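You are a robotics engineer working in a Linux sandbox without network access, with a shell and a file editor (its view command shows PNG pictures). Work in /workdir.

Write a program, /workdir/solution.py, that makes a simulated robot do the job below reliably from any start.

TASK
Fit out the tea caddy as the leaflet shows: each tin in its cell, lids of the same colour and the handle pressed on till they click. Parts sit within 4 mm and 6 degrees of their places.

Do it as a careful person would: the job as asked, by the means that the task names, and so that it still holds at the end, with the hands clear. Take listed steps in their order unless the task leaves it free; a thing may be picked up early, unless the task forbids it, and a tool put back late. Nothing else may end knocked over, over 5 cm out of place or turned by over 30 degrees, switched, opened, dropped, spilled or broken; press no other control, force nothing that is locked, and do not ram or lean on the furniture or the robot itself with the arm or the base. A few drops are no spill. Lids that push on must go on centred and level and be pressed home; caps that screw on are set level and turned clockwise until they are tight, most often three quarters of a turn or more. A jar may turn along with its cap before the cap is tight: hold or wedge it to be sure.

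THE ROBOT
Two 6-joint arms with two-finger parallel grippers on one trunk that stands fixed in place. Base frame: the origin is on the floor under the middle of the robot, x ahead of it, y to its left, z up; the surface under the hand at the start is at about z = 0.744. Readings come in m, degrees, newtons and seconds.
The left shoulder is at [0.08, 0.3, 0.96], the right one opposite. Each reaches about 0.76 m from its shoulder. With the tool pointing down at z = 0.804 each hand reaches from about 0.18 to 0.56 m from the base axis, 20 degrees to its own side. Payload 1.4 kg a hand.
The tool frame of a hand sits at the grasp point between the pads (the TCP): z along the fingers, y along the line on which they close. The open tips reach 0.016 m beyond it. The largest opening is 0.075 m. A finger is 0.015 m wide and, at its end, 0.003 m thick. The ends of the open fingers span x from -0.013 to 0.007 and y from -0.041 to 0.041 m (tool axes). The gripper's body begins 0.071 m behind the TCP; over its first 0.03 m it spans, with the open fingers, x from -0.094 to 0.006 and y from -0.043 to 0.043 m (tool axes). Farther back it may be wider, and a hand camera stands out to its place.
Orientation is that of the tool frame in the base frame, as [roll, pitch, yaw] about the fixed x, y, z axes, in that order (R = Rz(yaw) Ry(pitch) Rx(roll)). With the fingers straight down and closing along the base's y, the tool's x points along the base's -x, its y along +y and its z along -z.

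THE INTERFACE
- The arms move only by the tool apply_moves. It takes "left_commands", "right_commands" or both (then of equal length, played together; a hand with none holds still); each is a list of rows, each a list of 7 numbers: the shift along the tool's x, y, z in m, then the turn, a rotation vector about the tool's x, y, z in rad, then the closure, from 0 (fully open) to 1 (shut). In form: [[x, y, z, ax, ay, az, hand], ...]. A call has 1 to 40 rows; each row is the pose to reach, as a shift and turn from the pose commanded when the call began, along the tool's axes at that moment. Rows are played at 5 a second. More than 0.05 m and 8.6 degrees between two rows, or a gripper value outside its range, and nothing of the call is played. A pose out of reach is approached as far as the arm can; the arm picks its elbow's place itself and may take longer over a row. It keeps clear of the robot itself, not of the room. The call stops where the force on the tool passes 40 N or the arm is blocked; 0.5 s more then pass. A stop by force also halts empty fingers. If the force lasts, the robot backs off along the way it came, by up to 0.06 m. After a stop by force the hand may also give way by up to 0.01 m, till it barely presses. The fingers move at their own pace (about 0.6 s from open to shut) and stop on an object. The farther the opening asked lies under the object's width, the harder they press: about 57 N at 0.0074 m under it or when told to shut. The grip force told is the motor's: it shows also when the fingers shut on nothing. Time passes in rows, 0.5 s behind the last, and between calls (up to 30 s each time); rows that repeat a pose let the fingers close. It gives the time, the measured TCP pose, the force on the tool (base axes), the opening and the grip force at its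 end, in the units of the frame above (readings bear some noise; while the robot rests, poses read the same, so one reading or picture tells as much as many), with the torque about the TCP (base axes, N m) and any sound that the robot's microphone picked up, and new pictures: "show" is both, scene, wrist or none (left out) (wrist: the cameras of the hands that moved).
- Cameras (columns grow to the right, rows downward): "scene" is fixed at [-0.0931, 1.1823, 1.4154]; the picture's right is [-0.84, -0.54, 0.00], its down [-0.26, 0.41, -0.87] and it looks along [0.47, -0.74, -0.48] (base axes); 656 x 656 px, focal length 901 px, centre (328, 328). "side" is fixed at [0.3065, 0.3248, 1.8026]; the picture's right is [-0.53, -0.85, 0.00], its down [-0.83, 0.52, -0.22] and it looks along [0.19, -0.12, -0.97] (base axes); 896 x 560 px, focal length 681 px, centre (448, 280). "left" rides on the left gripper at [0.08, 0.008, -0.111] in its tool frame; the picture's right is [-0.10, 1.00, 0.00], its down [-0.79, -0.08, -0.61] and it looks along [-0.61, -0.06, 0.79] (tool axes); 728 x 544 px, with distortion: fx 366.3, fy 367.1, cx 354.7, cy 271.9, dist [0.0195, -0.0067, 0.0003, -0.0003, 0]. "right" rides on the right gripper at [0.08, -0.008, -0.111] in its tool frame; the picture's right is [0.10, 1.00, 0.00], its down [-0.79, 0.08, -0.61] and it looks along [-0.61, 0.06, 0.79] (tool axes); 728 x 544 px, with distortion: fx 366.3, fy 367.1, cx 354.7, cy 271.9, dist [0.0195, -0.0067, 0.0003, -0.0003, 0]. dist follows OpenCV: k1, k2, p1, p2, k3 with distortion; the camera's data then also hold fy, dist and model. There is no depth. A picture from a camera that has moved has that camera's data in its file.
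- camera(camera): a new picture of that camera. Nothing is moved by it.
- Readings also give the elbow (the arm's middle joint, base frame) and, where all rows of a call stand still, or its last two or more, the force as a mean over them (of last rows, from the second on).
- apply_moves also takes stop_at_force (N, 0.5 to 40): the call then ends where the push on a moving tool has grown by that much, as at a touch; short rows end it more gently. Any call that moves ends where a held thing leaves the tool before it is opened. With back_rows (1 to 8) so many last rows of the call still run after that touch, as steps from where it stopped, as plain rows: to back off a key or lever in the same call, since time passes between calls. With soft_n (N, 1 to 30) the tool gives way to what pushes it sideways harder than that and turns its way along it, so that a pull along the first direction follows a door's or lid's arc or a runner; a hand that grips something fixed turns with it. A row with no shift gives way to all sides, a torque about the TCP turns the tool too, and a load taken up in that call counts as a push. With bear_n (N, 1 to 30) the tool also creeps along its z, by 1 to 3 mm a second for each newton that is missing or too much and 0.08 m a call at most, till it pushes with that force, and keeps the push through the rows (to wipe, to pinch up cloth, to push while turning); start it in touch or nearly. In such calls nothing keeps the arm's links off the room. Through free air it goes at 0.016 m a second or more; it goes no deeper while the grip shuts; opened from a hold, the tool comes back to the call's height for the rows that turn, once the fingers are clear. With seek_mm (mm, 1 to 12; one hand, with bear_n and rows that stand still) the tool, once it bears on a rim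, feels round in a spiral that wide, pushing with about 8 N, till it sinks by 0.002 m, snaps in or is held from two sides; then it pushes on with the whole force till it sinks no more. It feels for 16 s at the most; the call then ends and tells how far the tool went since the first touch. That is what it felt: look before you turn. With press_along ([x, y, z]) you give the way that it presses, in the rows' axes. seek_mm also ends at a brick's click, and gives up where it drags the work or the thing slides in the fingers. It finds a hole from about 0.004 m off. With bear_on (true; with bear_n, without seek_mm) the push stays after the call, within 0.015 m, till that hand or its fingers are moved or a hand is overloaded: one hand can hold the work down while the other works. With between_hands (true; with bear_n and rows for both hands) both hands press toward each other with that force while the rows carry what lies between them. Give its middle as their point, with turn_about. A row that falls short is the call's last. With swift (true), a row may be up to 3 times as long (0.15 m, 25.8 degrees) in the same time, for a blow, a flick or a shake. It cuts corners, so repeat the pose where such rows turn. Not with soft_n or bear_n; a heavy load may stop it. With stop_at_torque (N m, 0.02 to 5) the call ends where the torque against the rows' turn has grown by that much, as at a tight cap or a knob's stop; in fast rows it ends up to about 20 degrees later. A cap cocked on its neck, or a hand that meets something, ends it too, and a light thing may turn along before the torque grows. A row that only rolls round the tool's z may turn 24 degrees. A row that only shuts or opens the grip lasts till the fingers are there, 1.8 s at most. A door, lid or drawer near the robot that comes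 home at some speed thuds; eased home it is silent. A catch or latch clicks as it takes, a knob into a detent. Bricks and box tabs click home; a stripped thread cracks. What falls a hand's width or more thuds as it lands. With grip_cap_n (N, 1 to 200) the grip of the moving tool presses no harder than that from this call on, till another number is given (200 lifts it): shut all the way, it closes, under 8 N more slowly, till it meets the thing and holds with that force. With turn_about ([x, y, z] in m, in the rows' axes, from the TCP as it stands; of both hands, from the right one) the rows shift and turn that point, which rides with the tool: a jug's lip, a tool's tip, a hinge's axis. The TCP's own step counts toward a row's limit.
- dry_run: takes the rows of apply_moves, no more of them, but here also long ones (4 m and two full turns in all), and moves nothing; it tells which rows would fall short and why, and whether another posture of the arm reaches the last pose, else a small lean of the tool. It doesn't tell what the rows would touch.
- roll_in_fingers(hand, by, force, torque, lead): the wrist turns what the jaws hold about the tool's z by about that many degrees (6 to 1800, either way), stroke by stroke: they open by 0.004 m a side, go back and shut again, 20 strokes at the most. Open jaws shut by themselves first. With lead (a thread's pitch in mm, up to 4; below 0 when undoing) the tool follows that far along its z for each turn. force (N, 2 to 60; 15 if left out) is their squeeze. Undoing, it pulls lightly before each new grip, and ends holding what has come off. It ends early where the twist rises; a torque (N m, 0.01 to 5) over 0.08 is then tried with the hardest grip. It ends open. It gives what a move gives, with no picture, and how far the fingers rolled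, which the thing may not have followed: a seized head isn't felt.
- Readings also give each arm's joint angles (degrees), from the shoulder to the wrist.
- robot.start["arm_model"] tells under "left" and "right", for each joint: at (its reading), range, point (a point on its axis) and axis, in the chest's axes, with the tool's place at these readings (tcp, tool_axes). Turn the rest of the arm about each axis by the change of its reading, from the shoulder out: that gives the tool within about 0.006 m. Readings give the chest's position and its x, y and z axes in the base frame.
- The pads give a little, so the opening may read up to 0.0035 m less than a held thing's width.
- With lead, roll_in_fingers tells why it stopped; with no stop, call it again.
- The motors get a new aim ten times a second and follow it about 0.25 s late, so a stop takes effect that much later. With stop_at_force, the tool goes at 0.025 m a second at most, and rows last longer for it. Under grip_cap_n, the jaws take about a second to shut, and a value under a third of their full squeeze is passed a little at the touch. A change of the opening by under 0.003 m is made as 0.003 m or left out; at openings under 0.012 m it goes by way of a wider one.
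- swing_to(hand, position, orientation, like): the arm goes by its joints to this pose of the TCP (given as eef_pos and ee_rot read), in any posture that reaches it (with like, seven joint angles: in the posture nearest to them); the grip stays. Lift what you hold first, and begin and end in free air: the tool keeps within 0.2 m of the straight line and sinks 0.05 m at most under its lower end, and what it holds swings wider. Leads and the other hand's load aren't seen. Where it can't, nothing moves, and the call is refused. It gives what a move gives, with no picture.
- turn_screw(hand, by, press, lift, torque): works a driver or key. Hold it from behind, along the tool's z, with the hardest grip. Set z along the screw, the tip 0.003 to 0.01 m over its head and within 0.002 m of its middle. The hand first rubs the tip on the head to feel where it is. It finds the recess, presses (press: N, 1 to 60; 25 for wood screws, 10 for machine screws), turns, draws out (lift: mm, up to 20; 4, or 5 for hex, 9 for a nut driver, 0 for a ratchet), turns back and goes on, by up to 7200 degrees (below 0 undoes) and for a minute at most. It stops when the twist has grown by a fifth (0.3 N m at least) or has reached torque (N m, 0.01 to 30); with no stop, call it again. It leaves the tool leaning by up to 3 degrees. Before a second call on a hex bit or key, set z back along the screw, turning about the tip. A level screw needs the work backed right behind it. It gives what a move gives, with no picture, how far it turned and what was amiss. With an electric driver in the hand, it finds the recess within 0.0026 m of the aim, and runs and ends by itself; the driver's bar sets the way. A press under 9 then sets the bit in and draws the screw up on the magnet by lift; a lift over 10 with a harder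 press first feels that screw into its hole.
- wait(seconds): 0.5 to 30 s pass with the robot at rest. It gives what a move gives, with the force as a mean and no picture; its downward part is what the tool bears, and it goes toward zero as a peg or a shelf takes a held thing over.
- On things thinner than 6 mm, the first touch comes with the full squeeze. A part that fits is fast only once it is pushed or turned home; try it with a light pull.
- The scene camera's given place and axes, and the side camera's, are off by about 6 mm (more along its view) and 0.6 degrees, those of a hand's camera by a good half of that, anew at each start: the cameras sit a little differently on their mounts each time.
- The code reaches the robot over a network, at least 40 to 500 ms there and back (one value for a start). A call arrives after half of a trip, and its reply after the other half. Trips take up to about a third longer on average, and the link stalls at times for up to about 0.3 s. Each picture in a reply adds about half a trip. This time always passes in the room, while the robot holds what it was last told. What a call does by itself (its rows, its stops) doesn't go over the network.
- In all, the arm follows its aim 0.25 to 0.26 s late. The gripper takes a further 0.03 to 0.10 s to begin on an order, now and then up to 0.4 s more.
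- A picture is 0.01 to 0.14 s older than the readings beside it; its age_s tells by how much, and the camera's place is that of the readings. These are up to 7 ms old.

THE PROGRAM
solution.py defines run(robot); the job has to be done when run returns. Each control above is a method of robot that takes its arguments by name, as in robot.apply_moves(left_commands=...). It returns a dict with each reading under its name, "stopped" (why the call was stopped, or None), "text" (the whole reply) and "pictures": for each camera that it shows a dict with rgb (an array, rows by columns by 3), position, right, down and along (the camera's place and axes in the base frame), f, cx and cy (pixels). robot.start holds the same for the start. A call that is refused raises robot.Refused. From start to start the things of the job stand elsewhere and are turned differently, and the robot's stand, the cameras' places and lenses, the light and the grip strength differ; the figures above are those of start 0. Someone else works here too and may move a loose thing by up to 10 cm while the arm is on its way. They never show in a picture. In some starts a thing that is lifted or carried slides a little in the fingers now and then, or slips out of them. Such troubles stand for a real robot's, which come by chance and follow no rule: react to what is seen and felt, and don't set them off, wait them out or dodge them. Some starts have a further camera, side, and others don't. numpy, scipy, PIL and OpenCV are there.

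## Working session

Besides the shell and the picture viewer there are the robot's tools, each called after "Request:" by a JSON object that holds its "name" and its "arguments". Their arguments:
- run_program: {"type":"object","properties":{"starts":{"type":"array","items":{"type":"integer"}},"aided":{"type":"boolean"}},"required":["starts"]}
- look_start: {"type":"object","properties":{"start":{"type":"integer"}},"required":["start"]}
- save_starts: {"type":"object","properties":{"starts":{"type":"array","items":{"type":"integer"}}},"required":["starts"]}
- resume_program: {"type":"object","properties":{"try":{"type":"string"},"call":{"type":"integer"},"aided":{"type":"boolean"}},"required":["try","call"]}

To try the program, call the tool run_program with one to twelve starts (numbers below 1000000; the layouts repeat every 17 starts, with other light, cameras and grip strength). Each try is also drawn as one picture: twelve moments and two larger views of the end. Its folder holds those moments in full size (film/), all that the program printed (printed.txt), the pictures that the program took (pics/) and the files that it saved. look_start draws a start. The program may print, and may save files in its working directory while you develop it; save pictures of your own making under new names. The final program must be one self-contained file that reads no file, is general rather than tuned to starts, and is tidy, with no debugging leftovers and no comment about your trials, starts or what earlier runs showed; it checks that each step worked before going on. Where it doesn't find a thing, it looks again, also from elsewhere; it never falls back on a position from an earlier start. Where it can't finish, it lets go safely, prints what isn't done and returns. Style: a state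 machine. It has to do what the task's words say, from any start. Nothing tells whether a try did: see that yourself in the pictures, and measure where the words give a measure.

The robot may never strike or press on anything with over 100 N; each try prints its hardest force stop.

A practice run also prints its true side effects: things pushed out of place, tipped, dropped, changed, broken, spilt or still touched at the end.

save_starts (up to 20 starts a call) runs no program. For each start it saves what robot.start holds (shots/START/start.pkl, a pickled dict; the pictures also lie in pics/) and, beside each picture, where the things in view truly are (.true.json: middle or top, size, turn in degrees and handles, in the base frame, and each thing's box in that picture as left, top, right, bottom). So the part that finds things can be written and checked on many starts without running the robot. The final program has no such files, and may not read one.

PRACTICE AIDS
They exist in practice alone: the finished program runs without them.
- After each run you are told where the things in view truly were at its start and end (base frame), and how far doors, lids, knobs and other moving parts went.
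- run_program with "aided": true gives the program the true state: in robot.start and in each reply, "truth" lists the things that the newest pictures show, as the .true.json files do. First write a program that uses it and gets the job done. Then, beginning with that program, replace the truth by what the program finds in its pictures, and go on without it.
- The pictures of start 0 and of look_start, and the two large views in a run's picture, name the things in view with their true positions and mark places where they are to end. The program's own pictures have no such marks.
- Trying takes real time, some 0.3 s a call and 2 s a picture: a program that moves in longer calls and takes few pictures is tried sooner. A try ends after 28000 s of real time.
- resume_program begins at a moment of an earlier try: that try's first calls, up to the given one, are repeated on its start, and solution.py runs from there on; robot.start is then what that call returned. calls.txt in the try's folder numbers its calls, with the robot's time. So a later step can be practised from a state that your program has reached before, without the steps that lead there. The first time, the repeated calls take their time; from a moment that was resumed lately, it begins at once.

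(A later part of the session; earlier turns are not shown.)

```bash
cd /workdir; cat src/h_strategy.py
```

```text
# ---------------------------------------------------------------- choosing the next move

@dataclass
class Handling:
    """How a kind of thing is taken. The fingers close along the y of each of its sites, unless they only press."""
    width: float
    opening: float
    parting: float
    tilts: range
    offsets: tuple
    heights: tuple
    spins: int
    lift: float
    sites: tuple = (np.eye(4),)
    rolls: tuple = (0,)
    dodge: tuple = (0, 0)
    squeeze: float = 0.0
    slides: bool = False
    press: float = 0.0
    backing: float = 0.0

    @cached_property
    def choices(self):
        return grid(range(len(self.sites)), self.tilts, self.offsets, self.heights, self.rolls).T

    @cached_property
    def turns(self):
        return turn("z", np.arange(self.spins) * 2 * np.pi / self.spins)

    @cached_property
    def grips(self):
        """The tool's poses on the thing, by turn and choice."""
        site, tilt, offset, height, roll = self.choices
        tools = slanted(tilt * DEG) @ turn("z", roll * DEG) @ shift(*-PAD_POINT)
        ends = np.vstack([FINGER_END + (0, side * (self.opening / 2 + 3), 0) for side in SIDES])
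        tools = shift(offset, 0, height - carry(tools, ends)[..., 2].min(1)) @ tools
        return self.turns[:, None] @ np.array(self.sites)[site.astype(int)] @ tools

    @cached_property
    def takes(self):
        """The grips as they are made: in the rack, the hand shifts and leans away from what stands behind."""
        return shift(y=-self.dodge[0]) @ turn("x", self.dodge[1] * DEG) @ self.grips

    @cached_property
    def costs(self):
        _, tilt, offset, height, _ = self.choices
        return (tilt / 40) ** 2 + np.abs(offset) / 28 + (height - min(self.heights)) / 15


ACROSS = turn("z", 90 * DEG)
WALLS = tuple(turn("z", k * 90 * DEG) @ shift(y=middle) for k, middle in enumerate((60.7, 95.7) * 2))
HANDLING = {
    DIVIDERS[0]: Handling(5, 24, 13, range(-30, 51, 5), (-60, -48, -12, 0, 12, 48, 60), (22,), 2, 52, dodge=(3.5, 6)),
    **dict.fromkeys(DIVIDERS[1:], Handling(5, 22, 13, range(-30, 51, 5), (-34, -27, -20, 20, 27, 34), (23,), 2, 52,
                                           dodge=(0, 3))),
    **dict.fromkeys(TINS, Handling(50, 72, 55, range(-16, 69, 6), (0,), (46, 52), 36, 54, squeeze=46)),
    **dict.fromkeys(LIDS, Handling(51, 72, 56, range(-16, 55, 5), (0,), (3,), 36, 28)),
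    "handle": Handling(18, 40, 36, range(-30, 51, 5), (-30, -15, 0, 15, 30), (GRIP_HEIGHT - 12,), 2, 34, dodge=(-2, 3)),
    "caddy": Handling(19, 40, 26, range(-20, 61, 10), (-30, 0, 30), (24,), 1, 35, WALLS, slides=True),
    "rack": Handling(0, 70, 70, range(-5, 56, 5), (0,), (RACK_TOP + 2,), 1, 35, (shift(y=-62) @ ACROSS,),
                     slides=True, press=10)}
HOOKING = Handling(0, 70, 70, range(10, 61, 5), (-4, 0, 4, 8), (30, 33), 1, 35, (shift(y=-66) @ ACROSS,), slides=True)
RIGHTING = replace(HANDLING[TINS[0]], opening=68, tilts=range(-150, 151, 10), heights=(30, 40))
BY_A_LEG = Handling(4, 30, 30, range(-160, 161, 10), (-4, 4), (30, 45, 60), 2, 40,
                    tuple(shift(side * 98.7) @ ACROSS for side in SIDES), backing=45)
NIPPING = replace(HANDLING[TINS[0]], tilts=range(50, 73, 2), offsets=(-8, -4, 0), heights=(49, 52, 55),
                  lift=24, squeeze=43)
DRAGGING = Handling(0, 14, 14, range(58, 79, 5), (-15, -10, -5, 0), (LID_HEIGHT + 2,), 36, 25, rolls=(-90, 90),
                    slides=True, press=4)
RAKING = replace(DRAGGING, tilts=range(52, 77, 3), offsets=(24,))
TOWING = replace(HANDLING["handle"], tilts=range(35, 71, 5), offsets=(-30, -60, -75), dodge=(0, 0), lift=80)


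@dataclass
class Seat:
    """A thing's place on its parent: how deep it goes in, with how much play, and whether it clicks."""
    parent: str
    pose: np.ndarray
    depth: float = 0.0
    play: float = 5.0
    clicks: bool = False


@dataclass
class Move:
    """The grip is the tool's pose on the thing as it is taken, the hold its pose over the seat."""
    name: str
    hand: str
    handling: Handling
    grip: np.ndarray
    hold: np.ndarray
    seat: Seat
    cost: float


LID_SEAT, HANDLE_SEAT = 61.5, 23.5
STEPS = (*zip(DIVIDERS), TINS[:3], TINS[3:], LIDS, ("handle",))
PARKING_COST, SLIDING_COST, AWKWARD_COST = 3.0, 3.0, 9.0
NO_POINTS = np.zeros((0, 3))
EASY_REACH, FULL_REACH = 690.0, 740.0
LEG_GAP = 12.0
ASTRIDE = shift(LEG_GAP - 71.5, 0, 9)


def leaflet(front):
    """Each part's seat; front is 1 if the caddy's label faces its -y, else -1."""
    return {DIVIDERS[0]: Seat("caddy", shift(z=FLOOR), RIM - FLOOR, 0.6),
            **{name: Seat("caddy", shift(side * PITCH / 2, 0, FLOOR) @ ACROSS, RIM - FLOOR, 0.6)
               for name, side in zip(DIVIDERS[1:], SIDES)},
            **{tin: Seat("caddy", shift(*front * cell, FLOOR), RIM - FLOOR, 2.0)
               for tin, cell in zip(TINS, CELLS.values())},
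            **{lid: Seat(tin, shift(z=LID_SEAT), TIN_HEIGHT - LID_SEAT, 1.4, True) for lid, tin in zip(LIDS, TINS)},
            "handle": Seat("caddy", shift(z=HANDLE_SEAT), RIM - HANDLE_SEAT, 0.7, True)}


def from_shoulder(hand, points):
    return norm(points[..., :2] - SHOULDER[hand][:2], axis=-1)


def stretch(hand, points):
    """A cost for working far from the shoulder or very near it."""
    distance = from_shoulder(hand, points)
    return (np.maximum(distance - 470, 0) / 130) ** 3 + (np.maximum(300 - distance, 0) / 40) ** 2


def outline(name):
    shape = SHAPES[name]
    return Shape.sample(wires(box(*zip(shape.low[:2], shape.high[:2]), 0)))[:, :3]


def feet(name, poses):
    """Points near the table along the middle of a thing in these poses."""
    length, width = SHAPES[name].high[:2]
    return carry(poses, grid(np.linspace(-1, 1, 5) * (length - width), [0], [5]))


def footprint_gap(name, poses, points):
    """How far the points are, seen from above, from a box-shaped thing in each of these poses."""
    shape, local = SHAPES[name], carry(inv(poses), points)
    return norm(np.maximum(np.maximum(shape.low - local, local - shape.high), 0)[..., :2], axis=-1)


class Strategy:
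    """Picks the next move. Where a part is out of reach, it or the rack or the caddy is first brought nearer."""

    def __init__(self, planner):
        self.planner, self.world, self.ground = planner, planner.world, planner.ground
        self.seats, self.todo = leaflet(1), []
        self.goals, self.begun, self.arranged = {}, [], False
        self.visited = {name: [] for name in SHAPES}

    def handling(self, name):
        if self.toppled(name):
            return RIGHTING if name in TINS else BY_A_LEG
        if name in RACKED and name in self.loose():
            return replace(HANDLING[name], dodge=(0, 0))
        return HOOKING if name == "rack" and DIVIDERS[-1] in self.world.riders(name) else HANDLING[name]

    def toppled(self, name):
        return lean(self.world.pose(name)) > 45 * DEG

    def loose(self):
        return [name for name in self.world.riders("table") if name in self.seats]

    def in_caddy(self, name):
        seat = self.seats[name]
        return seat.pose if seat.parent == "caddy" else self.in_caddy(seat.parent) @ seat.pose

    def next_move(self, todo):
        self.todo = todo
        move = None if self.arranged else self.rearranging()
        self.arranged = not move
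        move = move or self.fitting() or self.rearranging(urgency=10)
        if move:
            self.visited[move.name].append(self.world.pose(move.name))
            self.begun = [] if move.seat.depth else self.begun
        return move

    def fitting(self):
        """The move for a part of the leaflet's next step, far seats first, or one that prepares it."""
        step = [name for name in next(step for step in STEPS if self.todo[0] in step) if name in self.todo]
        if "handle" in step and self.toppled("handle"):
            return self.righting("handle")
        step.sort(key=lambda name: -(self.world.pose("caddy") @ self.in_caddy(name))[0, 3])
        for name in step:
            move = self.best_move(name, [(self.seats[name], 0)])
            if move:
                awkward = [name] if move.cost > AWKWARD_COST and name in self.loose() else []
                return next(filter(None, map(self.fetching, awkward + self.walled_in(move))), move)
        for name in step:
            move = (not self.toppled(name) and self.unblocking(name, [(self.seats[name], 0)])
                    or name in self.loose() and self.fetching(name) or name in TINS and self.towing(name))
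            if move:
                return move
        return None

    def best_move(self, name, seats, handling=None, ignoring=()):
        """The cheapest way to take a thing to one of the seats, each of which comes with a cost."""
        world, pose_costs, handling, moves = self.world, self.planner.pose_costs, handling or self.handling(name), []
        start, fitted = world.pose(name), {"caddy", *self.seats} - {*self.todo, *self.loose()}
        ignoring = {*ignoring, *fitted} if "caddy" in ignoring else set(ignoring)
        dodged = set(world.riders("rack")) - {name} if name in world.riders("rack") else set()
        for hand in HANDS:
            taking = pose_costs(hand, start @ handling.takes, handling.opening, handling.lift, dodged | ignoring)
            usable = np.isfinite(taking).any(0)
            taking = (taking + handling.costs)[:, usable]
            takes, grips = handling.takes[:, usable], handling.grips[:, usable]
            for seat, extra in seats:
                if taking.min(initial=np.inf) + extra >= min([move.cost for move in moves], default=np.inf):
                    break
                goal = world.pose(seat.parent) @ seat.pose
                gone = {name, *world.riders(name), *(ignoring - fitted if seat.depth else ignoring)}
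                giving = pose_costs(hand, goal @ grips, handling.parting, handling.lift, gone)
                if seat.depth:
                    giving += unsteadiness(world.joints_for(hand, goal @ grips), seat.play)
                if handling.slides:
                    halfway = part_way(start, goal, 0.5) @ grips
                    costs = taking + np.maximum(giving, pose_costs(hand, halfway, handling.parting, 0, gone))
                else:
                    costs = taking + giving.min(0)
                spin, choice = np.unravel_index(costs.argmin(), costs.shape)
                if np.isfinite(costs.min()):
                    turned = seat.pose @ handling.turns[0 if handling.slides else giving[:, choice].argmin()]
                    moves.append(Move(name, hand, handling, takes[spin, choice], grips[spin * handling.slides, choice],
                                      replace(seat, pose=turned), costs.min() + extra))
        return min(moves, key=lambda move: move.cost, default=None)

    def redirected(self, move, seats):
        """The move to the first free one of the seats that the hand can bring its load to as it holds it."""
        world, handling = self.world, move.handling
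        for seat in seats:
            goal = world.pose(seat.parent) @ seat.pose
            costs = self.planner.pose_costs(move.hand, goal @ handling.turns @ inv(world.bodies[move.name].pose),
                                            handling.parting, handling.lift, (move.name,))
            free = seat.depth or world.clearance(feet(move.name, goal), world.riders("table"), 80).min() > 30
            if free and np.isfinite(costs.min()):
                return replace(move, seat=replace(seat, pose=seat.pose @ handling.turns[costs.argmin()]))
        return None

    def unblocking(self, name, seats, handling=None):
        """A move that clears away something which keeps the hand from taking a thing to one of the seats."""
        world = self.world
        others = [other for other in self.loose() if other != name]
        if name in self.loose() and not self.goals:
            others += ["rack", *world.riders("rack"), "caddy"]
        move = self.best_move(name, seats, handling, others)
        if move is None:
            return None
        for other in others[::-1]:
            rest = [each for each in others if each != other]
            easier = self.swept(move, other)[0] > 3 and move or self.best_move(name, seats, handling, rest)
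            move, others = (easier, rest) if easier else (move, others)
        return next(filter(None, (self.clearing(other, self.swept(move, other)[1]) for other in others)), None)

    def clearing(self, name, points):
        """A move that takes a thing away from the points."""
        if name in (*TINS, *LIDS, "handle"):
            return self.best_move(name, self.spots(name, keep_off=points))
        return self.rearranging(points)

    def swept(self, move, other):
        """How near the arm comes to another thing where a move is low, and the points that it passes there."""
        world, shares = self.world, np.linspace(0, 1, 5 if move.handling.slides else 2)[:, None]
        start, goal = world.pose(move.name) @ move.grip, world.pose(move.seat.parent) @ move.seat.pose @ move.hold
        joints = np.array(self.planner.descent(move.hand, part_way(start, goal, shares), move.handling.lift))
        gaps, points = hand_clearance(world, move.hand, joints, move.handling.opening, set(SHAPES) - {other})
        return gaps.min(), points[0].reshape(-1, 3)

    def moving(self, name, seats, handling=None):
        return self.best_move(name, seats, handling) or self.unblocking(name, seats, handling)

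    def walled_in(self, move):
        """The far things that no hand could get at any more after this move."""
        trial = self.world.copy()
        trial.put(move.name, move.seat.parent, move.seat.pose, spread())

        def within_reach(world, name):
            movable = {*self.loose(), "rack", *world.riders("rack")} - {name, move.name}
            return any(np.isfinite(Planner(world, self.ground).pose_costs(
                hand, world.pose(name) @ handling.grips, handling.opening, handling.lift, movable)).any()
                for handling, hand in product((HANDLING[name], NIPPING if name in TINS else DRAGGING), HANDS))

        return [name for name in self.loose() if name != move.name
                and min(stretch(hand, self.world.pose(name)[:3, 3]) for hand in HANDS) > 1
                and not within_reach(trial, name) and within_reach(self.world, name)]

    def righting(self, name):
        """A move that stands a toppled thing up, or else lays it down where it can be taken more nearly end-on."""
        handling, spots = self.handling(name), self.spots(name, count=40)
        stands = spots if name in TINS else self.turned(name, spots, np.eye(4), range(0, 180, 45))
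        beds = self.turned(name, spots, LYING[name][0], range(0, 360, 45))
        poses = self.world.pose("table") @ np.reshape([bed.pose for bed, _ in beds], (-1, 1, 1, 4, 4))
        at_present, onward = (
            np.min([self.planner.pose_costs(hand, tools, handling.opening, handling.lift, [name]) + handling.costs
                    for hand in HANDS], (0, -2, -1))
            for tools in (self.world.pose(name) @ handling.grips, poses @ handling.grips[::handling.spins // 2]))
        beds = [(bed, cost + 2 * more) for (bed, cost), more in zip(beds, onward) if more < at_present - 0.5]
        return self.moving(name, stands + sorted(beds, key=lambda bed: bed[1]))

    def turned(self, name, spots, rest, yaws):
        """Seats at the spots for a thing that rests so, at each of these headings that leaves it room."""
        world, shape, seats = self.world, SHAPES[name], []
        others = [other for other in world.riders("table") if other != name]
        centred = shift(*-carry(rest, [shape.middle])[0, :2]) @ rest
        for (spot, cost), yaw in product(spots, yaws):
            pose = spot.pose @ turn("z", yaw * DEG) @ centred
            points = carry(world.pose("table") @ pose, grid(*np.linspace(shape.low, shape.high, 5).T))
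            if self.ground.room(points).min() > 0 and world.clearance(points, others, 80).min() > 10:
                seats.append((replace(spot, pose=pose), cost))
        return seats

    def fetching(self, name):
        """A move that brings a thing nearer."""
        if self.toppled(name):
            return self.righting(name)
        spots = self.spots(name, nearer=True)
        move = self.moving(name, spots)
        if name in RACKED or move and move.cost < AWKWARD_COST:
            return move
        if name in LIDS:
            spots = self.spots(name, nearer=True, dragged=True)
            return self.moving(name, spots, RAKING) or self.moving(name, spots, DRAGGING) or move
        return self.moving(name, spots, NIPPING) or move

    def towing(self, name):
        """A move that sets the handle astride a tin beyond all reach, or one that clears the lane for its pull."""
        world, pose = self.world, self.world.pose(name)
        distance, hand = min((from_shoulder(hand, pose[:3, 3]), hand) for hand in HANDS)
        bearing = np.arctan2(*(pose[:3, 3] - SHOULDER[hand])[1::-1])
        seat = Seat(name, turn("z", bearing - heading(pose)) @ ASTRIDE)
        ready = "handle" in self.todo and not (self.toppled("handle") or self.toppled(name))
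        if (distance < FULL_REACH or not ready or len(self.visited["handle"]) > 3
                or not self.best_move("handle", [(seat, 0)], TOWING, ["caddy", *TINS, *LIDS])):
            return None
        lane = carry(pose @ seat.pose, grid(np.arange(EASY_REACH - distance - 135, 60, 10), (-25, 0, 25), [0]))
        for other in world.riders("table"):
            if other != name and world.clearance(lane, [other], 20).min() < 8:
                return self.clearing(other, lane)
        return self.moving("handle", [(seat, 0)], TOWING)

    def spots(self, name, nearer=False, dragged=False, keep_off=NO_POINTS, count=20):
        """Free places on the table for a tin, a lid or the handle, the best first; none where it has been twice."""
        world, here, table = self.world, self.world.pose(name), self.world.pose("table")
        poses = table @ shift(*self.ground.cells.T) @ turn("z", heading(here))
        poses = poses[self.ground.room(feet(name, poses)).min(1) > 34]
        places, points = np.vstack([here[:3, 3], poses[:, :3, 3]]), feet(name, poses)
        if dragged:
            points += np.linspace(0, 0.8, 5)[:, None] * (feet(name, here) - points)
        cell = (self.goals.get("caddy", world.pose("caddy")) @ self.in_caddy(name))[:3, 3]
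        at_present, *onward = np.min([stretch(hand, places) + stretch(hand, cell) for hand in HANDS], 0)
        gaps = world.clearance(points, [other for other in world.riders("table") if other != name], 80).ravel()
        for thing, goal in self.goals.items():
            gaps = np.minimum(gaps, self.sweep_gap(thing, goal, points.reshape(-1, 3)) - 8)
        low = keep_off[keep_off[:, 2] < table[2, 3] + SHAPES[name].high[2] + 15]
        gaps = np.minimum(gaps, KDTree(low[:, :2]).query(points[..., :2])[0].ravel() - 10)
        gaps, ways = gaps.reshape(-1, 5).min(1), norm(places[1:] - places[0], axis=1)
        costs = onward + ways / 300 + 3 * np.exp((38 - gaps) / 8)
        costs[(gaps < 38) | (nearer & (onward > at_present - 0.2)) | (dragged & (ways > 130))] = np.inf
        costs[sum(alike(former, poses, 35, 180) for former in self.visited[name]) > 1] = np.inf
        spots = []
        while len(spots) < count and np.isfinite(costs.min(initial=np.inf)):
            best = poses[costs.argmin()]
            spots.append((Seat("table", inv(table) @ best, play=SHAPES[name].high[1] / 6), costs.min()))
            costs[norm(places[1:] - best[:3, 3], axis=1) < 35] = np.inf
        return spots

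    def sweep_gap(self, name, goals, points):
        return np.min([footprint_gap(name, part_way(self.world.pose(name), goals, share), points)
                       for share in (0.25, 0.5, 0.75, 1)], 0)

    def in_the_way(self, name, goals, other):
        """Whether a slide to each goal would come too near a loose thing."""
        points = feet(other, self.world.pose(other))
        margin = np.minimum(footprint_gap(name, self.world.pose(name), points) - 2, 33)
        return (self.sweep_gap(name, goals, points) < margin).any(-1)

    def rearranging(self, keep_off=NO_POINTS, urgency=1):
        """The next move towards the arrangement that was begun, or else towards the best that can be."""
        candidates = chain(self.begun, islice(self.arrangements(keep_off, urgency), 8))
        move = next(filter(None, map(self.towards, candidates)), None)
        self.begun, self.goals = [self.goals] if move and move.name not in self.goals else [], {}
        return move

    def towards(self, goals):
        """The first slide to these goals, or a move that clears its way."""
        seats = {name: [(Seat("table", inv(self.world.pose("table")) @ goal), 0)] for name, goal in goals.items()}
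        slides = [self.best_move(name, seats[name], ignoring={*self.loose(), *goals} - {name}) for name in goals]
        if not all(slides):
            return None
        self.goals, name = goals, slides[0].name
        blocking = [other for other in self.loose() if self.in_the_way(name, goals[name], other)]
        if not blocking:
            return self.moving(name, seats[name])
        passed = self.swept(slides[0], name)[1]
        return next(filter(None, (self.moving(each, self.spots(each, keep_off=passed)) for each in blocking)), None)

    def restoring(self, name, home):
        """The slide that takes a thing back to where it stood, unless it is still near there."""
        way = (self.world.bodies[name].pose - home)[:3, 3]
        seats = [(Seat("table", shift(*short * unit(way)) @ home), short / 10) for short in range(0, 31, 10)]
        return self.best_move(name, seats) if norm(way) > 40 else None

    def reach_costs(self, name, poses, holder=None):
        """For each pose of a thing, the postures' cost for each hand and grip that its holder leaves room for."""
        handling, costs, cramped = self.handling(name), [], False
        grips, opening = (handling.takes, handling.opening) if holder == "rack" else (handling.grips, handling.parting)
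        if holder:
            points, margins = finger_probes(opening)
            points = carry((self.world.bodies[name].pose if holder == "rack" else self.in_caddy(name)) @ grips, points)
            cramped = (np.minimum(SHAPES[holder].distance(points), points[..., 2]) < margins + 0.5).any(-1)
        for hand in HANDS:
            low, high = (self.world.joints_for(hand, shift(z=z) @ poses[:, None, None] @ grips)
                         for z in (0, handling.lift))
            cost = np.where(cramped, np.inf, np.maximum(posture_cost(low), posture_cost(high)))
            if holder == "caddy":
                cost += unsteadiness(low, self.seats[name].play)
            costs.append(cost.min(1) + handling.costs / 2)
        return np.hstack(costs)

    def slides(self, name, poses):
        """Of these poses, the present one and those to which a thing can be slid, with their costs."""
        start = self.world.pose(name)
        rims = carry(poses, outline(name))
        costs = SLIDING_COST + norm(rims - carry(start, outline(name)), axis=-1).mean(1) / 100
        costs += 0.3 * self.ground.risk(rims).sum(1)
        useful = (costs < 12) & ~alike(poses, start, 10, 5)
        poses, costs = poses[useful], costs[useful]
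        costs += (self.reach_costs(name, poses) + self.reach_costs(name, start[None])).min(1)
        return np.vstack([start[None], poses[np.isfinite(costs)]]), np.r_[0, costs[np.isfinite(costs)]]

    def arrangements(self, keep_off, urgency):
        """Places for the caddy and the rack that are off the low points and save work in all, the best first.

        The work for the next part counts as many times as the urgency says.
        """
        caddy, rack = self.world.pose("caddy"), self.world.pose("rack")
        x, y, yaw = grid(range(-220, 41, 20), range(-160, 161, 20), (-24, -12, 0, 12, 24)).T
        caddies, rack_rim = shift(x, y) @ caddy @ turn("z", yaw * DEG), carry(rack, outline("rack"))
        margin = min(footprint_gap("caddy", caddy, rack_rim).min() - 1, 12)
        caddies, caddy_costs = self.slides("caddy", caddies[self.sweep_gap("caddy", caddies, rack_rim).min(1) > margin])
        racks, rack_costs = self.slides("rack", rack @ shift(y=-np.arange(20, 300, 10)))
        low = keep_off[keep_off[:, 2] < caddy[2, 3] + RIM + 4]
        caddy_costs[(footprint_gap("caddy", caddies, low) < 10).any(1)] = np.inf
        rack_costs[(footprint_gap("rack", racks, low) < 10).any(1)] = np.inf
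        gaps = footprint_gap("caddy", caddies[:, None], carry(racks, outline("rack"))).min(-1)
        costs = np.where(np.minimum.accumulate(gaps, 1) > margin, caddy_costs[:, None] + rack_costs, np.inf)
        for name in self.todo:
            seats, weight = caddies @ self.in_caddy(name), urgency if name == self.todo[0] else 1
            if name in self.world.riders("rack"):
                taking = self.reach_costs(name, racks @ self.world.bodies[name].pose, "rack")
                costs += weight * np.minimum((self.reach_costs(name, seats, "caddy")[:, None] + taking).min(-1), 40)
            elif name in self.loose():
                giving = np.array([stretch(hand, seats[:, None, :3, 3]) for hand in HANDS])
                taking = np.array([stretch(hand, self.world.pose(name)[None, None, :3, 3]) for hand in HANDS])
                parked = giving.min(0) + PARKING_COST
                blocked = self.in_the_way("caddy", caddies, name)[:, None] | self.in_the_way("rack", racks, name)
                costs += weight * np.where(blocked, parked, np.minimum((giving + taking).min(0) - taking.min(), parked))
        while costs.min() < costs[0, 0]:
            best = np.unravel_index(costs.argmin(), costs.shape)
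            yield {name: poses[k] for name, poses, k in zip(("caddy", "rack"), (caddies, racks), best) if k}
            if best[0]:
                costs[1:][norm(caddies[1:, :3, 3] - caddies[best[0], :3, 3], axis=1) < 30] = np.inf
            else:
                costs[0, best[1]:] = np.inf
```

```bash
cd /workdir; cat src/g_planner.py; cat dev/tail.py dev/res.py dev/cont.py dev/cont_handle.py dev/mk.sh
```

```text
# ---------------------------------------------------------------- postures and paths

DOWN = np.diag([-1.0, 1, -1, 1])
PAD_POINT = np.array([2.0, 0, 9])
FINGER_END = np.array([(7, 0, 15.9), (-3.9, 0, 15.9), (-16.7, 0, 2.1)])
TRUNK = Shape([box((-100, 162), 455, (795, 930))])


def slanted(tilt):
    """The tool pointing down, with its fingers swung by the tilt towards x."""
    return turn("y", -np.asarray(tilt, float)) @ DOWN


def stand_by(hand, bearing, out, height, yaw=0, tilt=0, roll=0):
    """A posture high over the table, given about the shoulder in degrees and millimetres."""
    place = shift(*SHOULDER[hand]) @ turn("z", bearing * DEG) @ shift(out, 0, height)
    return inverse(hand, place @ turn("z", yaw * DEG) @ slanted(tilt * DEG) @ turn("x", roll * DEG))


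REST = {"left": stand_by("left", 25, 200, 30), "right": stand_by("right", -20, 200, 30)}


def finger_probes(opening):
    """Points on the fingers, and the margins that they are to keep."""
    depths = np.array([15.9, 12, 8, 3, -3, -11, -20, -30, -42, -54, -68])
    back = np.interp(-depths, (-15.9, -2.1, 35, 53), (-3.9, -16.7, -50, -96))
    thick = np.interp(-depths, (-15.9, 0, 11, 54), (2.9, 5.6, 7.6, 25))
    points = np.vstack([np.c_[7 + share * (back - 7), side * (opening / 2 + layer * thick), depths]
                        for share, layer in ((0, 0), (0, 1), (0.5, 1), (1, 1), (1, 0)) for side in SIDES])
    points = np.vstack([points, grid((7, -45, -96), (-43, -20, 0, 20, 43), (-66, -84))])
    return points, 0.05 * (15.9 - points[:, 2])


def hand_clearance(world, hand, joints, opening, ignoring=(), load=None):
    """For each posture, the least room around the arm and what it holds, and the lowest points that were tried."""
    tool = world.tool_at(hand, joints)
    points, margins = finger_probes(opening)
    if load:
        outline = carry(world.bodies[load].pose, SHAPES[load].fixed_edges[::3, :3])
        points, margins = np.vstack([points, outline]), np.r_[margins, np.zeros(len(outline))]
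    centres, radii = spheres(hand, joints + world.joint_error(hand, joints), ARM_SPHERES[2:])
    points = np.concatenate([carry(tool, points), carry(world.base_error(hand), centres)], -2)
    margins = np.r_[margins, radii]
    names = [name for name in SHAPES if name in world.bodies and name not in (*ignoring, load)]
    gaps = np.minimum(world.clearance(points, names, margins + 24), TRUNK.distance(points))
    if "table" not in ignoring:
        gaps = np.minimum(gaps, points[..., 2] - world.pose("table")[2, 3])
    return (gaps - margins).min(-1), points - np.outer(margins, (0, 0, 1))


def posture_cost(joints):
    """Grows as a joint nears its limit or the elbow straightens."""
    room = np.minimum(leeway(joints), (joints[..., 2] - LOWEST[2] - 5 * DEG) / 2) / DEG
    return np.where(room > 0.5, 6 * np.exp(-np.abs(room) / 3), np.inf)


def unsteadiness(joints, play):
    """A cost for fitting a part with so much play while the elbow is stretched."""
    return 0.6 / play * (np.maximum(-joints[..., 2] / DEG - 30, 0) / 11) ** 2


class Planner:
    """Finds postures and paths that keep clear of everything known."""

    def __init__(self, world, ground):
        self.world, self.ground = world, ground
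        self.failures = {hand: [] for hand in HANDS}

    def load(self, hand):
        return next(iter(self.world.riders(hand)), None)

    def crowding(self, hand, joints, opening, ignoring=()):
        """A cost for each posture that grows as the hand nears the table, and as it nears anything else."""
        gap, points = hand_clearance(self.world, hand, joints, opening, ("table", *ignoring))
        heights = points[..., 2] - self.world.pose("table")[2, 3]
        gaps, clutter = np.array([gap, heights.min(-1)]), (self.ground.clutter(points) - heights).max(-1)
        return np.where(gaps > 0.3, 6 * np.exp(-np.abs(gaps) / 2.5), np.inf).sum(0) + np.maximum(clutter, 0) / 5

    def descent(self, hand, tools, lift):
        """Postures on the way down to these poses of the tool, the last first."""
        low, middle, high = (self.world.joints_for(hand, shift(z=height) @ tools) for height in (0, lift / 2, lift))
        return low, high, middle, high - 3 * DEG * LIFT, high - 6 * DEG * LIFT

    def pose_costs(self, hand, tools, opening, lift, ignoring=()):
        """The cost of coming down to each of these poses of the tool; poses that have failed cost more."""
        postures = self.descent(hand, tools, lift)
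        costs = np.maximum(posture_cost(postures[0]), posture_cost(postures[1]))
        for joints in postures:
            alive = np.isfinite(costs)
            if alive.any():
                cost = posture_cost(joints[alive]) + self.crowding(hand, joints[alive], opening, ignoring)
                costs[alive] = np.maximum(costs[alive], cost)
        return costs + 2 * sum(alike(failure, tools, 30, 17) for failure in self.failures[hand])

    def arm_gap(self, hand, joints, other_joints):
        (own, own_radii), (other, other_radii) = (spheres(name, angles, ARM_SPHERES + HAND_SPHERES)
                                                  for name, angles in ((hand, joints), (OTHER[hand], other_joints)))
        return (norm(own[..., None, :] - other, axis=-1) - own_radii[:, None] - other_radii).min((-1, -2))

    def levelled(self, hand, path):
        """The path with the wrist turned so that a load leans no more than at its ends."""
        tools = forward(hand, path)
        up = unit(np.linspace(tools[0, 2, :3], tools[-1, 2, :3], len(path)))
        twist = np.cross(up, tools[:, 2, :3])
        pivot = shift(*inv(FLANGE)[:3, 3])
        turned = inverse(hand, tools @ pivot @ to_pose(np.c_[0 * twist, twist]) @ inv(pivot))
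        return np.clip(turned, np.minimum(LOWEST, path), np.maximum(HIGHEST, path))

    def route(self, hand, goal, opening):
        """A low path to a posture that has room all the way."""
        start, load = self.world.stance[hand][0], self.load(hand)
        best, best_cost = None, np.inf
        for height, drawn_in in product((0, 30, 60, 100, 150, 220), (False, True)):
            first, last = raised(start, max(0, height - self.lead(hand, start, goal))), \
                raised(goal, max(0, height - self.lead(hand, goal, start)))
            detour = [np.r_[end[0], REST[hand][1:4], end[4:]] for end in (first, last)] if drawn_in else []
            across = between(first, *detour, last)
            path = np.vstack([between(start, first)[:-1], self.levelled(hand, across) if load else across,
                              between(last, goal)[1:]])
            gap, points = hand_clearance(self.world, hand, path, opening, load=load)
            clutter = (self.ground.clutter(points) + self.world.pose("table")[2, 3] - points[..., 2]).max(-1)
            gap = np.minimum(gap, self.arm_gap(hand, path, self.world.stance[OTHER[hand]][0]))
            away = [norm(points[..., :2] - points[end, :, :2], axis=-1).max(1) for end in (0, -1)]
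            wanted = np.minimum(16, np.minimum(gap[0] + 0.2 * away[0], gap[-1] + 0.2 * away[1]) - 2)
            cost = (height / 50 + 3 * drawn_in + 2 * max(0, (wanted - gap).max())
                    + max(0, clutter.max() - max(clutter[0], clutter[-1], -15)) / 4)
            if cost < best_cost and gap.min() > min(0, gap[0], gap[-1]) - 2:
                best, best_cost = path, cost
            if best_cost < height / 50 + 0.5:
                break
        if best is None:
            raise Setback("no free path")
        return best

    @staticmethod
    def lead(hand, joints, other):
        """How much higher the tool is in the one posture than in the other."""
        return max(0, forward(hand, joints)[2, 3] - forward(hand, other)[2, 3])

    def viewpoint(self, hand, picture, points, axis, others):
        """A posture from which the camera sees the points about along the axis, clear of the other arm's postures."""
        world, count, middle = self.world, 30000, points.mean(0)
        bearing = np.arctan2(*(middle - SHOULDER[hand])[1::-1]) + RANDOM.uniform(-1.5, 1.5, count)
        distance = RANDOM.uniform(220, 470, count)
        aim = to_pose(np.c_[np.zeros((count, 3)), RANDOM.uniform((-0.55, 0.15, -1), (0.55, 0.6, 1), (count, 3))])
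        tools = (shift(*middle) @ turn("z", bearing) @ slanted(RANDOM.uniform(0.2, 1.15, count)) @ shift(z=-distance)
                 @ aim @ shift(*-world.bodies[picture.camera].pose[:3, 3]))
        joints = world.joints_for(hand, tools)
        good = posture_cost(joints) < 1.2
        for other in others:
            good[good] = self.arm_gap(hand, joints[good], other) > 35
        good &= np.cumsum(good) <= 400
        views = middle - carry(tools[good], [world.bodies[picture.camera].pose[:3, 3]])[:, 0]
        merits = np.minimum(np.abs(unit(views) @ axis), 0.75) - distance[good] / 1000
        order = np.argsort(-merits)
        order = order[self.crowding(hand, joints[good][order], 10) < 0.004][:50]
        trial, best, best_score = world.copy(), None, -np.inf
        for posture, merit in zip(joints[good][order], merits[order]):
            trial.stance.update({hand: (posture, 0), OTHER[hand]: (others[0], 0)})
            score = merit + 1.5 * trial.in_sight(picture, points).mean()
            if score > best_score:
                best, best_score = posture, score
        return best


# ================================================================ dev only
import pickle as _pk, time as _tm, traceback as _tb, sys as _sys, builtins as _bi
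np.set_printoptions(precision=1, suppress=True, linewidth=200)
_LOG = []; _N = [0]; _TXT = []; _J = []; _T = [0]
def say(*a):
    _TXT.append('[%d %.0f] ' % (_N[0], _T[0]) + ' '.join(('%.2f' % x) if isinstance(x, float) else str(x) for x in a))
def print(*a):
    say('PRINT', *a)
    if 'Not done' in a[0] or 'fitted out' in a[0]: _bi.print(a[0][:60], '| moves', _J[0].moves, 'setbacks', _J[0].setbacks)
class _Spy:
    def __init__(s, r): s._r = r; s.start = r.start; s.Refused = r.Refused; s._rec('start', {}, r.start)
    def _rec(s, f, kw, rep):
        rep = dict(rep); rep['pictures'] = {c: {k: v for k, v in d.items() if k != 'rgb'} for c, d in (rep.get('pictures') or {}).items()}
        _T[0] = rep.get('time_s', _T[0])
        _LOG.append(dict(n=_N[0], f=f, kw=kw, r=rep, by=_sys._getframe(4).f_code.co_name if f != 'start' else ''))
    def __getattr__(s, f):
        def call(*a, **kw):
            _snap()
            if _N[0] > 1500: raise RuntimeError('too many calls')
            _N[0] += 1; rep = getattr(s._r, f)(*a, **kw); s._rec(f, kw, rep)
            snd = [l for l in rep['text'].split('\n') if l and ('out of reach' in l or not l.startswith(('time_s', 'left', 'right', 'chest', 'truth', 'stops so'))) and 'png' not in l and 'icture' not in l]
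            if rep.get('stopped') or snd: say('REPLY', rep.get('stopped'), str(snd)[:300])
            if _N[0] % 10 == 0: _dump(_N[0] % 200 == 0)
            return rep
        return call
def _state(w):
    return dict(bodies={n: (b.parent, b.pose) for n, b in w.bodies.items()}, spans=dict(w.spans), values=deepcopy(w.values), cov=w.covariance.astype(np.float64), stance=dict(w.stance), slack=deepcopy(w.slack))
def _snap():
    if _J:
        j = _J[0]; w = j.world
        _LOG[-1].update(cmd=dict(j.arms.command), poses={n: w.pose(n) for n in [*w.bodies, *HANDS]}, parents={n: b.parent for n, b in w.bodies.items()}, bias=deepcopy(j.arms.bias), fric=deepcopy(j.arms.extra_friction))
def _dump(full=True):
    if full: _pk.dump(_LOG, open('log.pkl', 'wb'))
    open('log.txt', 'w').write('\n'.join(_TXT) + '\n')
def _wrap(cls, name, before=None, after=None):
    f = getattr(cls, name)
    def g(s, *a, **k):
        if before: before(s, *a, **k)
        r = f(s, *a, **k)
        if after: after(s, r, *a, **k)
        return r
    setattr(cls, name, g)
def _short(n): return ''.join(x[:2] if i == 0 else x[0].upper() for i, x in enumerate(n.split()))
def _mis(j):
    m = j.move
    if not m or m.name not in j.world.bodies: return ''
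    r = inv(j.seat_pose()) @ j.world.pose(m.name)
    return '%s lean %s' % (j.misfit()[:1 if SHAPES[m.name].rings else 2].ravel(), r[:2, 2] / DEG) if norm(r[:3, 3]) < 70 else ''
def _chosen(j, r):
    m = j.move
    if r is State.REACH:
        g = j.seat_pose() @ m.handling.grips[0, 0]
        say('== MOVE', m.name, m.hand, '->', m.seat.parent, 'cost %.1f tilt %.0f' % (m.cost, np.arccos(-m.grip[2, 2]) / DEG), 'from', j.world.pose(m.name)[:2, 3].round(), 'to', j.seat_pose()[:2, 3].round())
def _pre(j, pics, *a, **k): _LOG[-1]['world'] = _state(j.world)
_wrap(Job, 'choose', after=_chosen)
_wrap(Job, 'study', _pre, lambda j, r, p, *a, **k: say('  look', ''.join(x.camera[0] for x in p), ' '.join(_short(n) for n in SHAPES if n in r and (not j.move or n in (j.move.name, j.move.seat.parent, 'caddy', 'rack'))), len(r), _mis(j)))
_wrap(Job, 'survey', after=lambda j, r: _pk.dump((j.ground.views, j.ground.votes), open('map.pkl', 'wb')))
for _s in State:
    if _s.value not in ('choose', 'done'): _wrap(Job, _s.value, lambda j, s=_s: say(s.name))
def _err(A, hand, tool):
    _LOG[-1]['goal'] = tool; return A.slopes(hand) @ (A.world.joints_for(hand, tool) - A.joints(hand))
_S = [0]
_wrap(Arms, 'go', after=lambda A, r, hand, tool, *a, **k: say('  go', _err(A, hand, tool), _mis(_J[0])))
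_wrap(Arms, 'settle', lambda *a, **k: _S.__setitem__(0, _N[0]), lambda A, r, hand, tool, *a, **k: say('  settle', _N[0] - _S[0], a[0], _err(A, hand, tool)))
_wrap(Arms, 'dip', after=lambda A, r, hand, d: say('  dip', _mis(_J[0])))
_wrap(Arms, 'push', after=lambda A, r, hand, p, *F, **k: say('  push', np.array(F[-1]), 'felt', A.reply[hand + '_contact_force'], _mis(_J[0])))
_wrap(Arms, 'work_fingers', after=lambda A, r, hand, o: say('  fingers', o, A.opening(hand), A.reply.get(hand + '_grasp_force')))
def main(job): job.run()
def run(robot):
    job = Job(_Spy(robot)); _J.append(job)
    try: main(job)
    except Exception: say(_tb.format_exc()); _bi.print(_tb.format_exc()[-300:])
    finally: _snap(); _dump()
"""res.py run call script : build a solution that restores the job's state at a look call; the script defines test(job)"""
import sys; sys.path.insert(0,'/workdir/dev')
from st import *
import base64,zlib,os
run,n=sys.argv[1],int(sys.argv[2]); e=log(full(run))[n]; assert 'world' in e
w,G,P,S=state(run,n)
def plain(x):
    if isinstance(x,np.ndarray): return ('@',x.tolist())
    if isinstance(x,dict): return {k:plain(v) for k,v in x.items()}
    if isinstance(x,(tuple,list)): return [plain(v) for v in x]
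    return x
blob=base64.b64encode(zlib.compress(pickle.dumps(plain(dict(w=e['world'],reaches=G.reaches,heights=G.heights,bias=e['bias'],fric=e['fric'])))))
open('/tmp/res_tail.py','w').write('''
import base64 as _b64, zlib as _zl
def _un(x):
    if isinstance(x, tuple): return np.array(x[1])
    if isinstance(x, dict): return {k: _un(v) for k, v in x.items()}
    return [_un(v) for v in x] if isinstance(x, list) else x
def main(job):
    d = _un(_pk.loads(_zl.decompress(_b64.b64decode(%r)))); s = d['w']; w = job.world; sh = {n: b.shape for n, b in w.bodies.items()}
    w.bodies = {n: Body(p, T, SHAPES.get(n) or sh.get(n)) for n, (p, T) in s['bodies'].items()}
    w.spans, w.values, w.covariance, w.slack = s['spans'], s['values'], s['cov'], s['slack']
    job.lookout.sightings = {n: 2 * (n in w.bodies) for n in SHAPES}; job.ground.reaches, job.ground.heights = d['reaches'], d['heights']
    job.todo = [n for n in job.todo if w.bodies[n].parent in ('table', 'rack', *HANDS)]
    for h in HANDS: job.arms.set_opening(h, 0 if w.riders(h) else job.arms.opening(h)); job.arms.regain(h)
    job.look(*HANDS)
    test(job)
'''%blob+open(sys.argv[3]).read())
os.system('dev/mk.sh dev/tail.py /tmp/res_tail.py')
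def test(job):
    w = job.world
    if w.bodies['green tin'].parent == 'caddy':
        job.front = min(SIDES, key=lambda f: norm((leaflet(f)['green tin'].pose - w.bodies['green tin'].pose)[:3, 3])); job.strategy.seats = leaflet(job.front)
    job.strategy.arranged = True
    job.survey = lambda: State.CHOOSE
    job.moves = MOST_MOVES - LEFT
    job.run()
LEFT = 8
def test(job):
    w = job.world
    if w.bodies['green tin'].parent == 'caddy':
        job.front = min(SIDES, key=lambda f: norm((leaflet(f)['green tin'].pose - w.bodies['green tin'].pose)[:3, 3])); job.strategy.seats = leaflet(job.front)
    job.strategy.arranged = True; w.attach('handle', 'table'); job.lookout.sightings['handle'] = 0
    job.survey = lambda: State.CHOOSE
    job.moves = MOST_MOVES - LEFT
    job.run()
#!/bin/bash
cd /workdir; cat src/[a-y]_*.py "$@" > solution.py; python -m py_compile solution.py && wc -l solution.py
```

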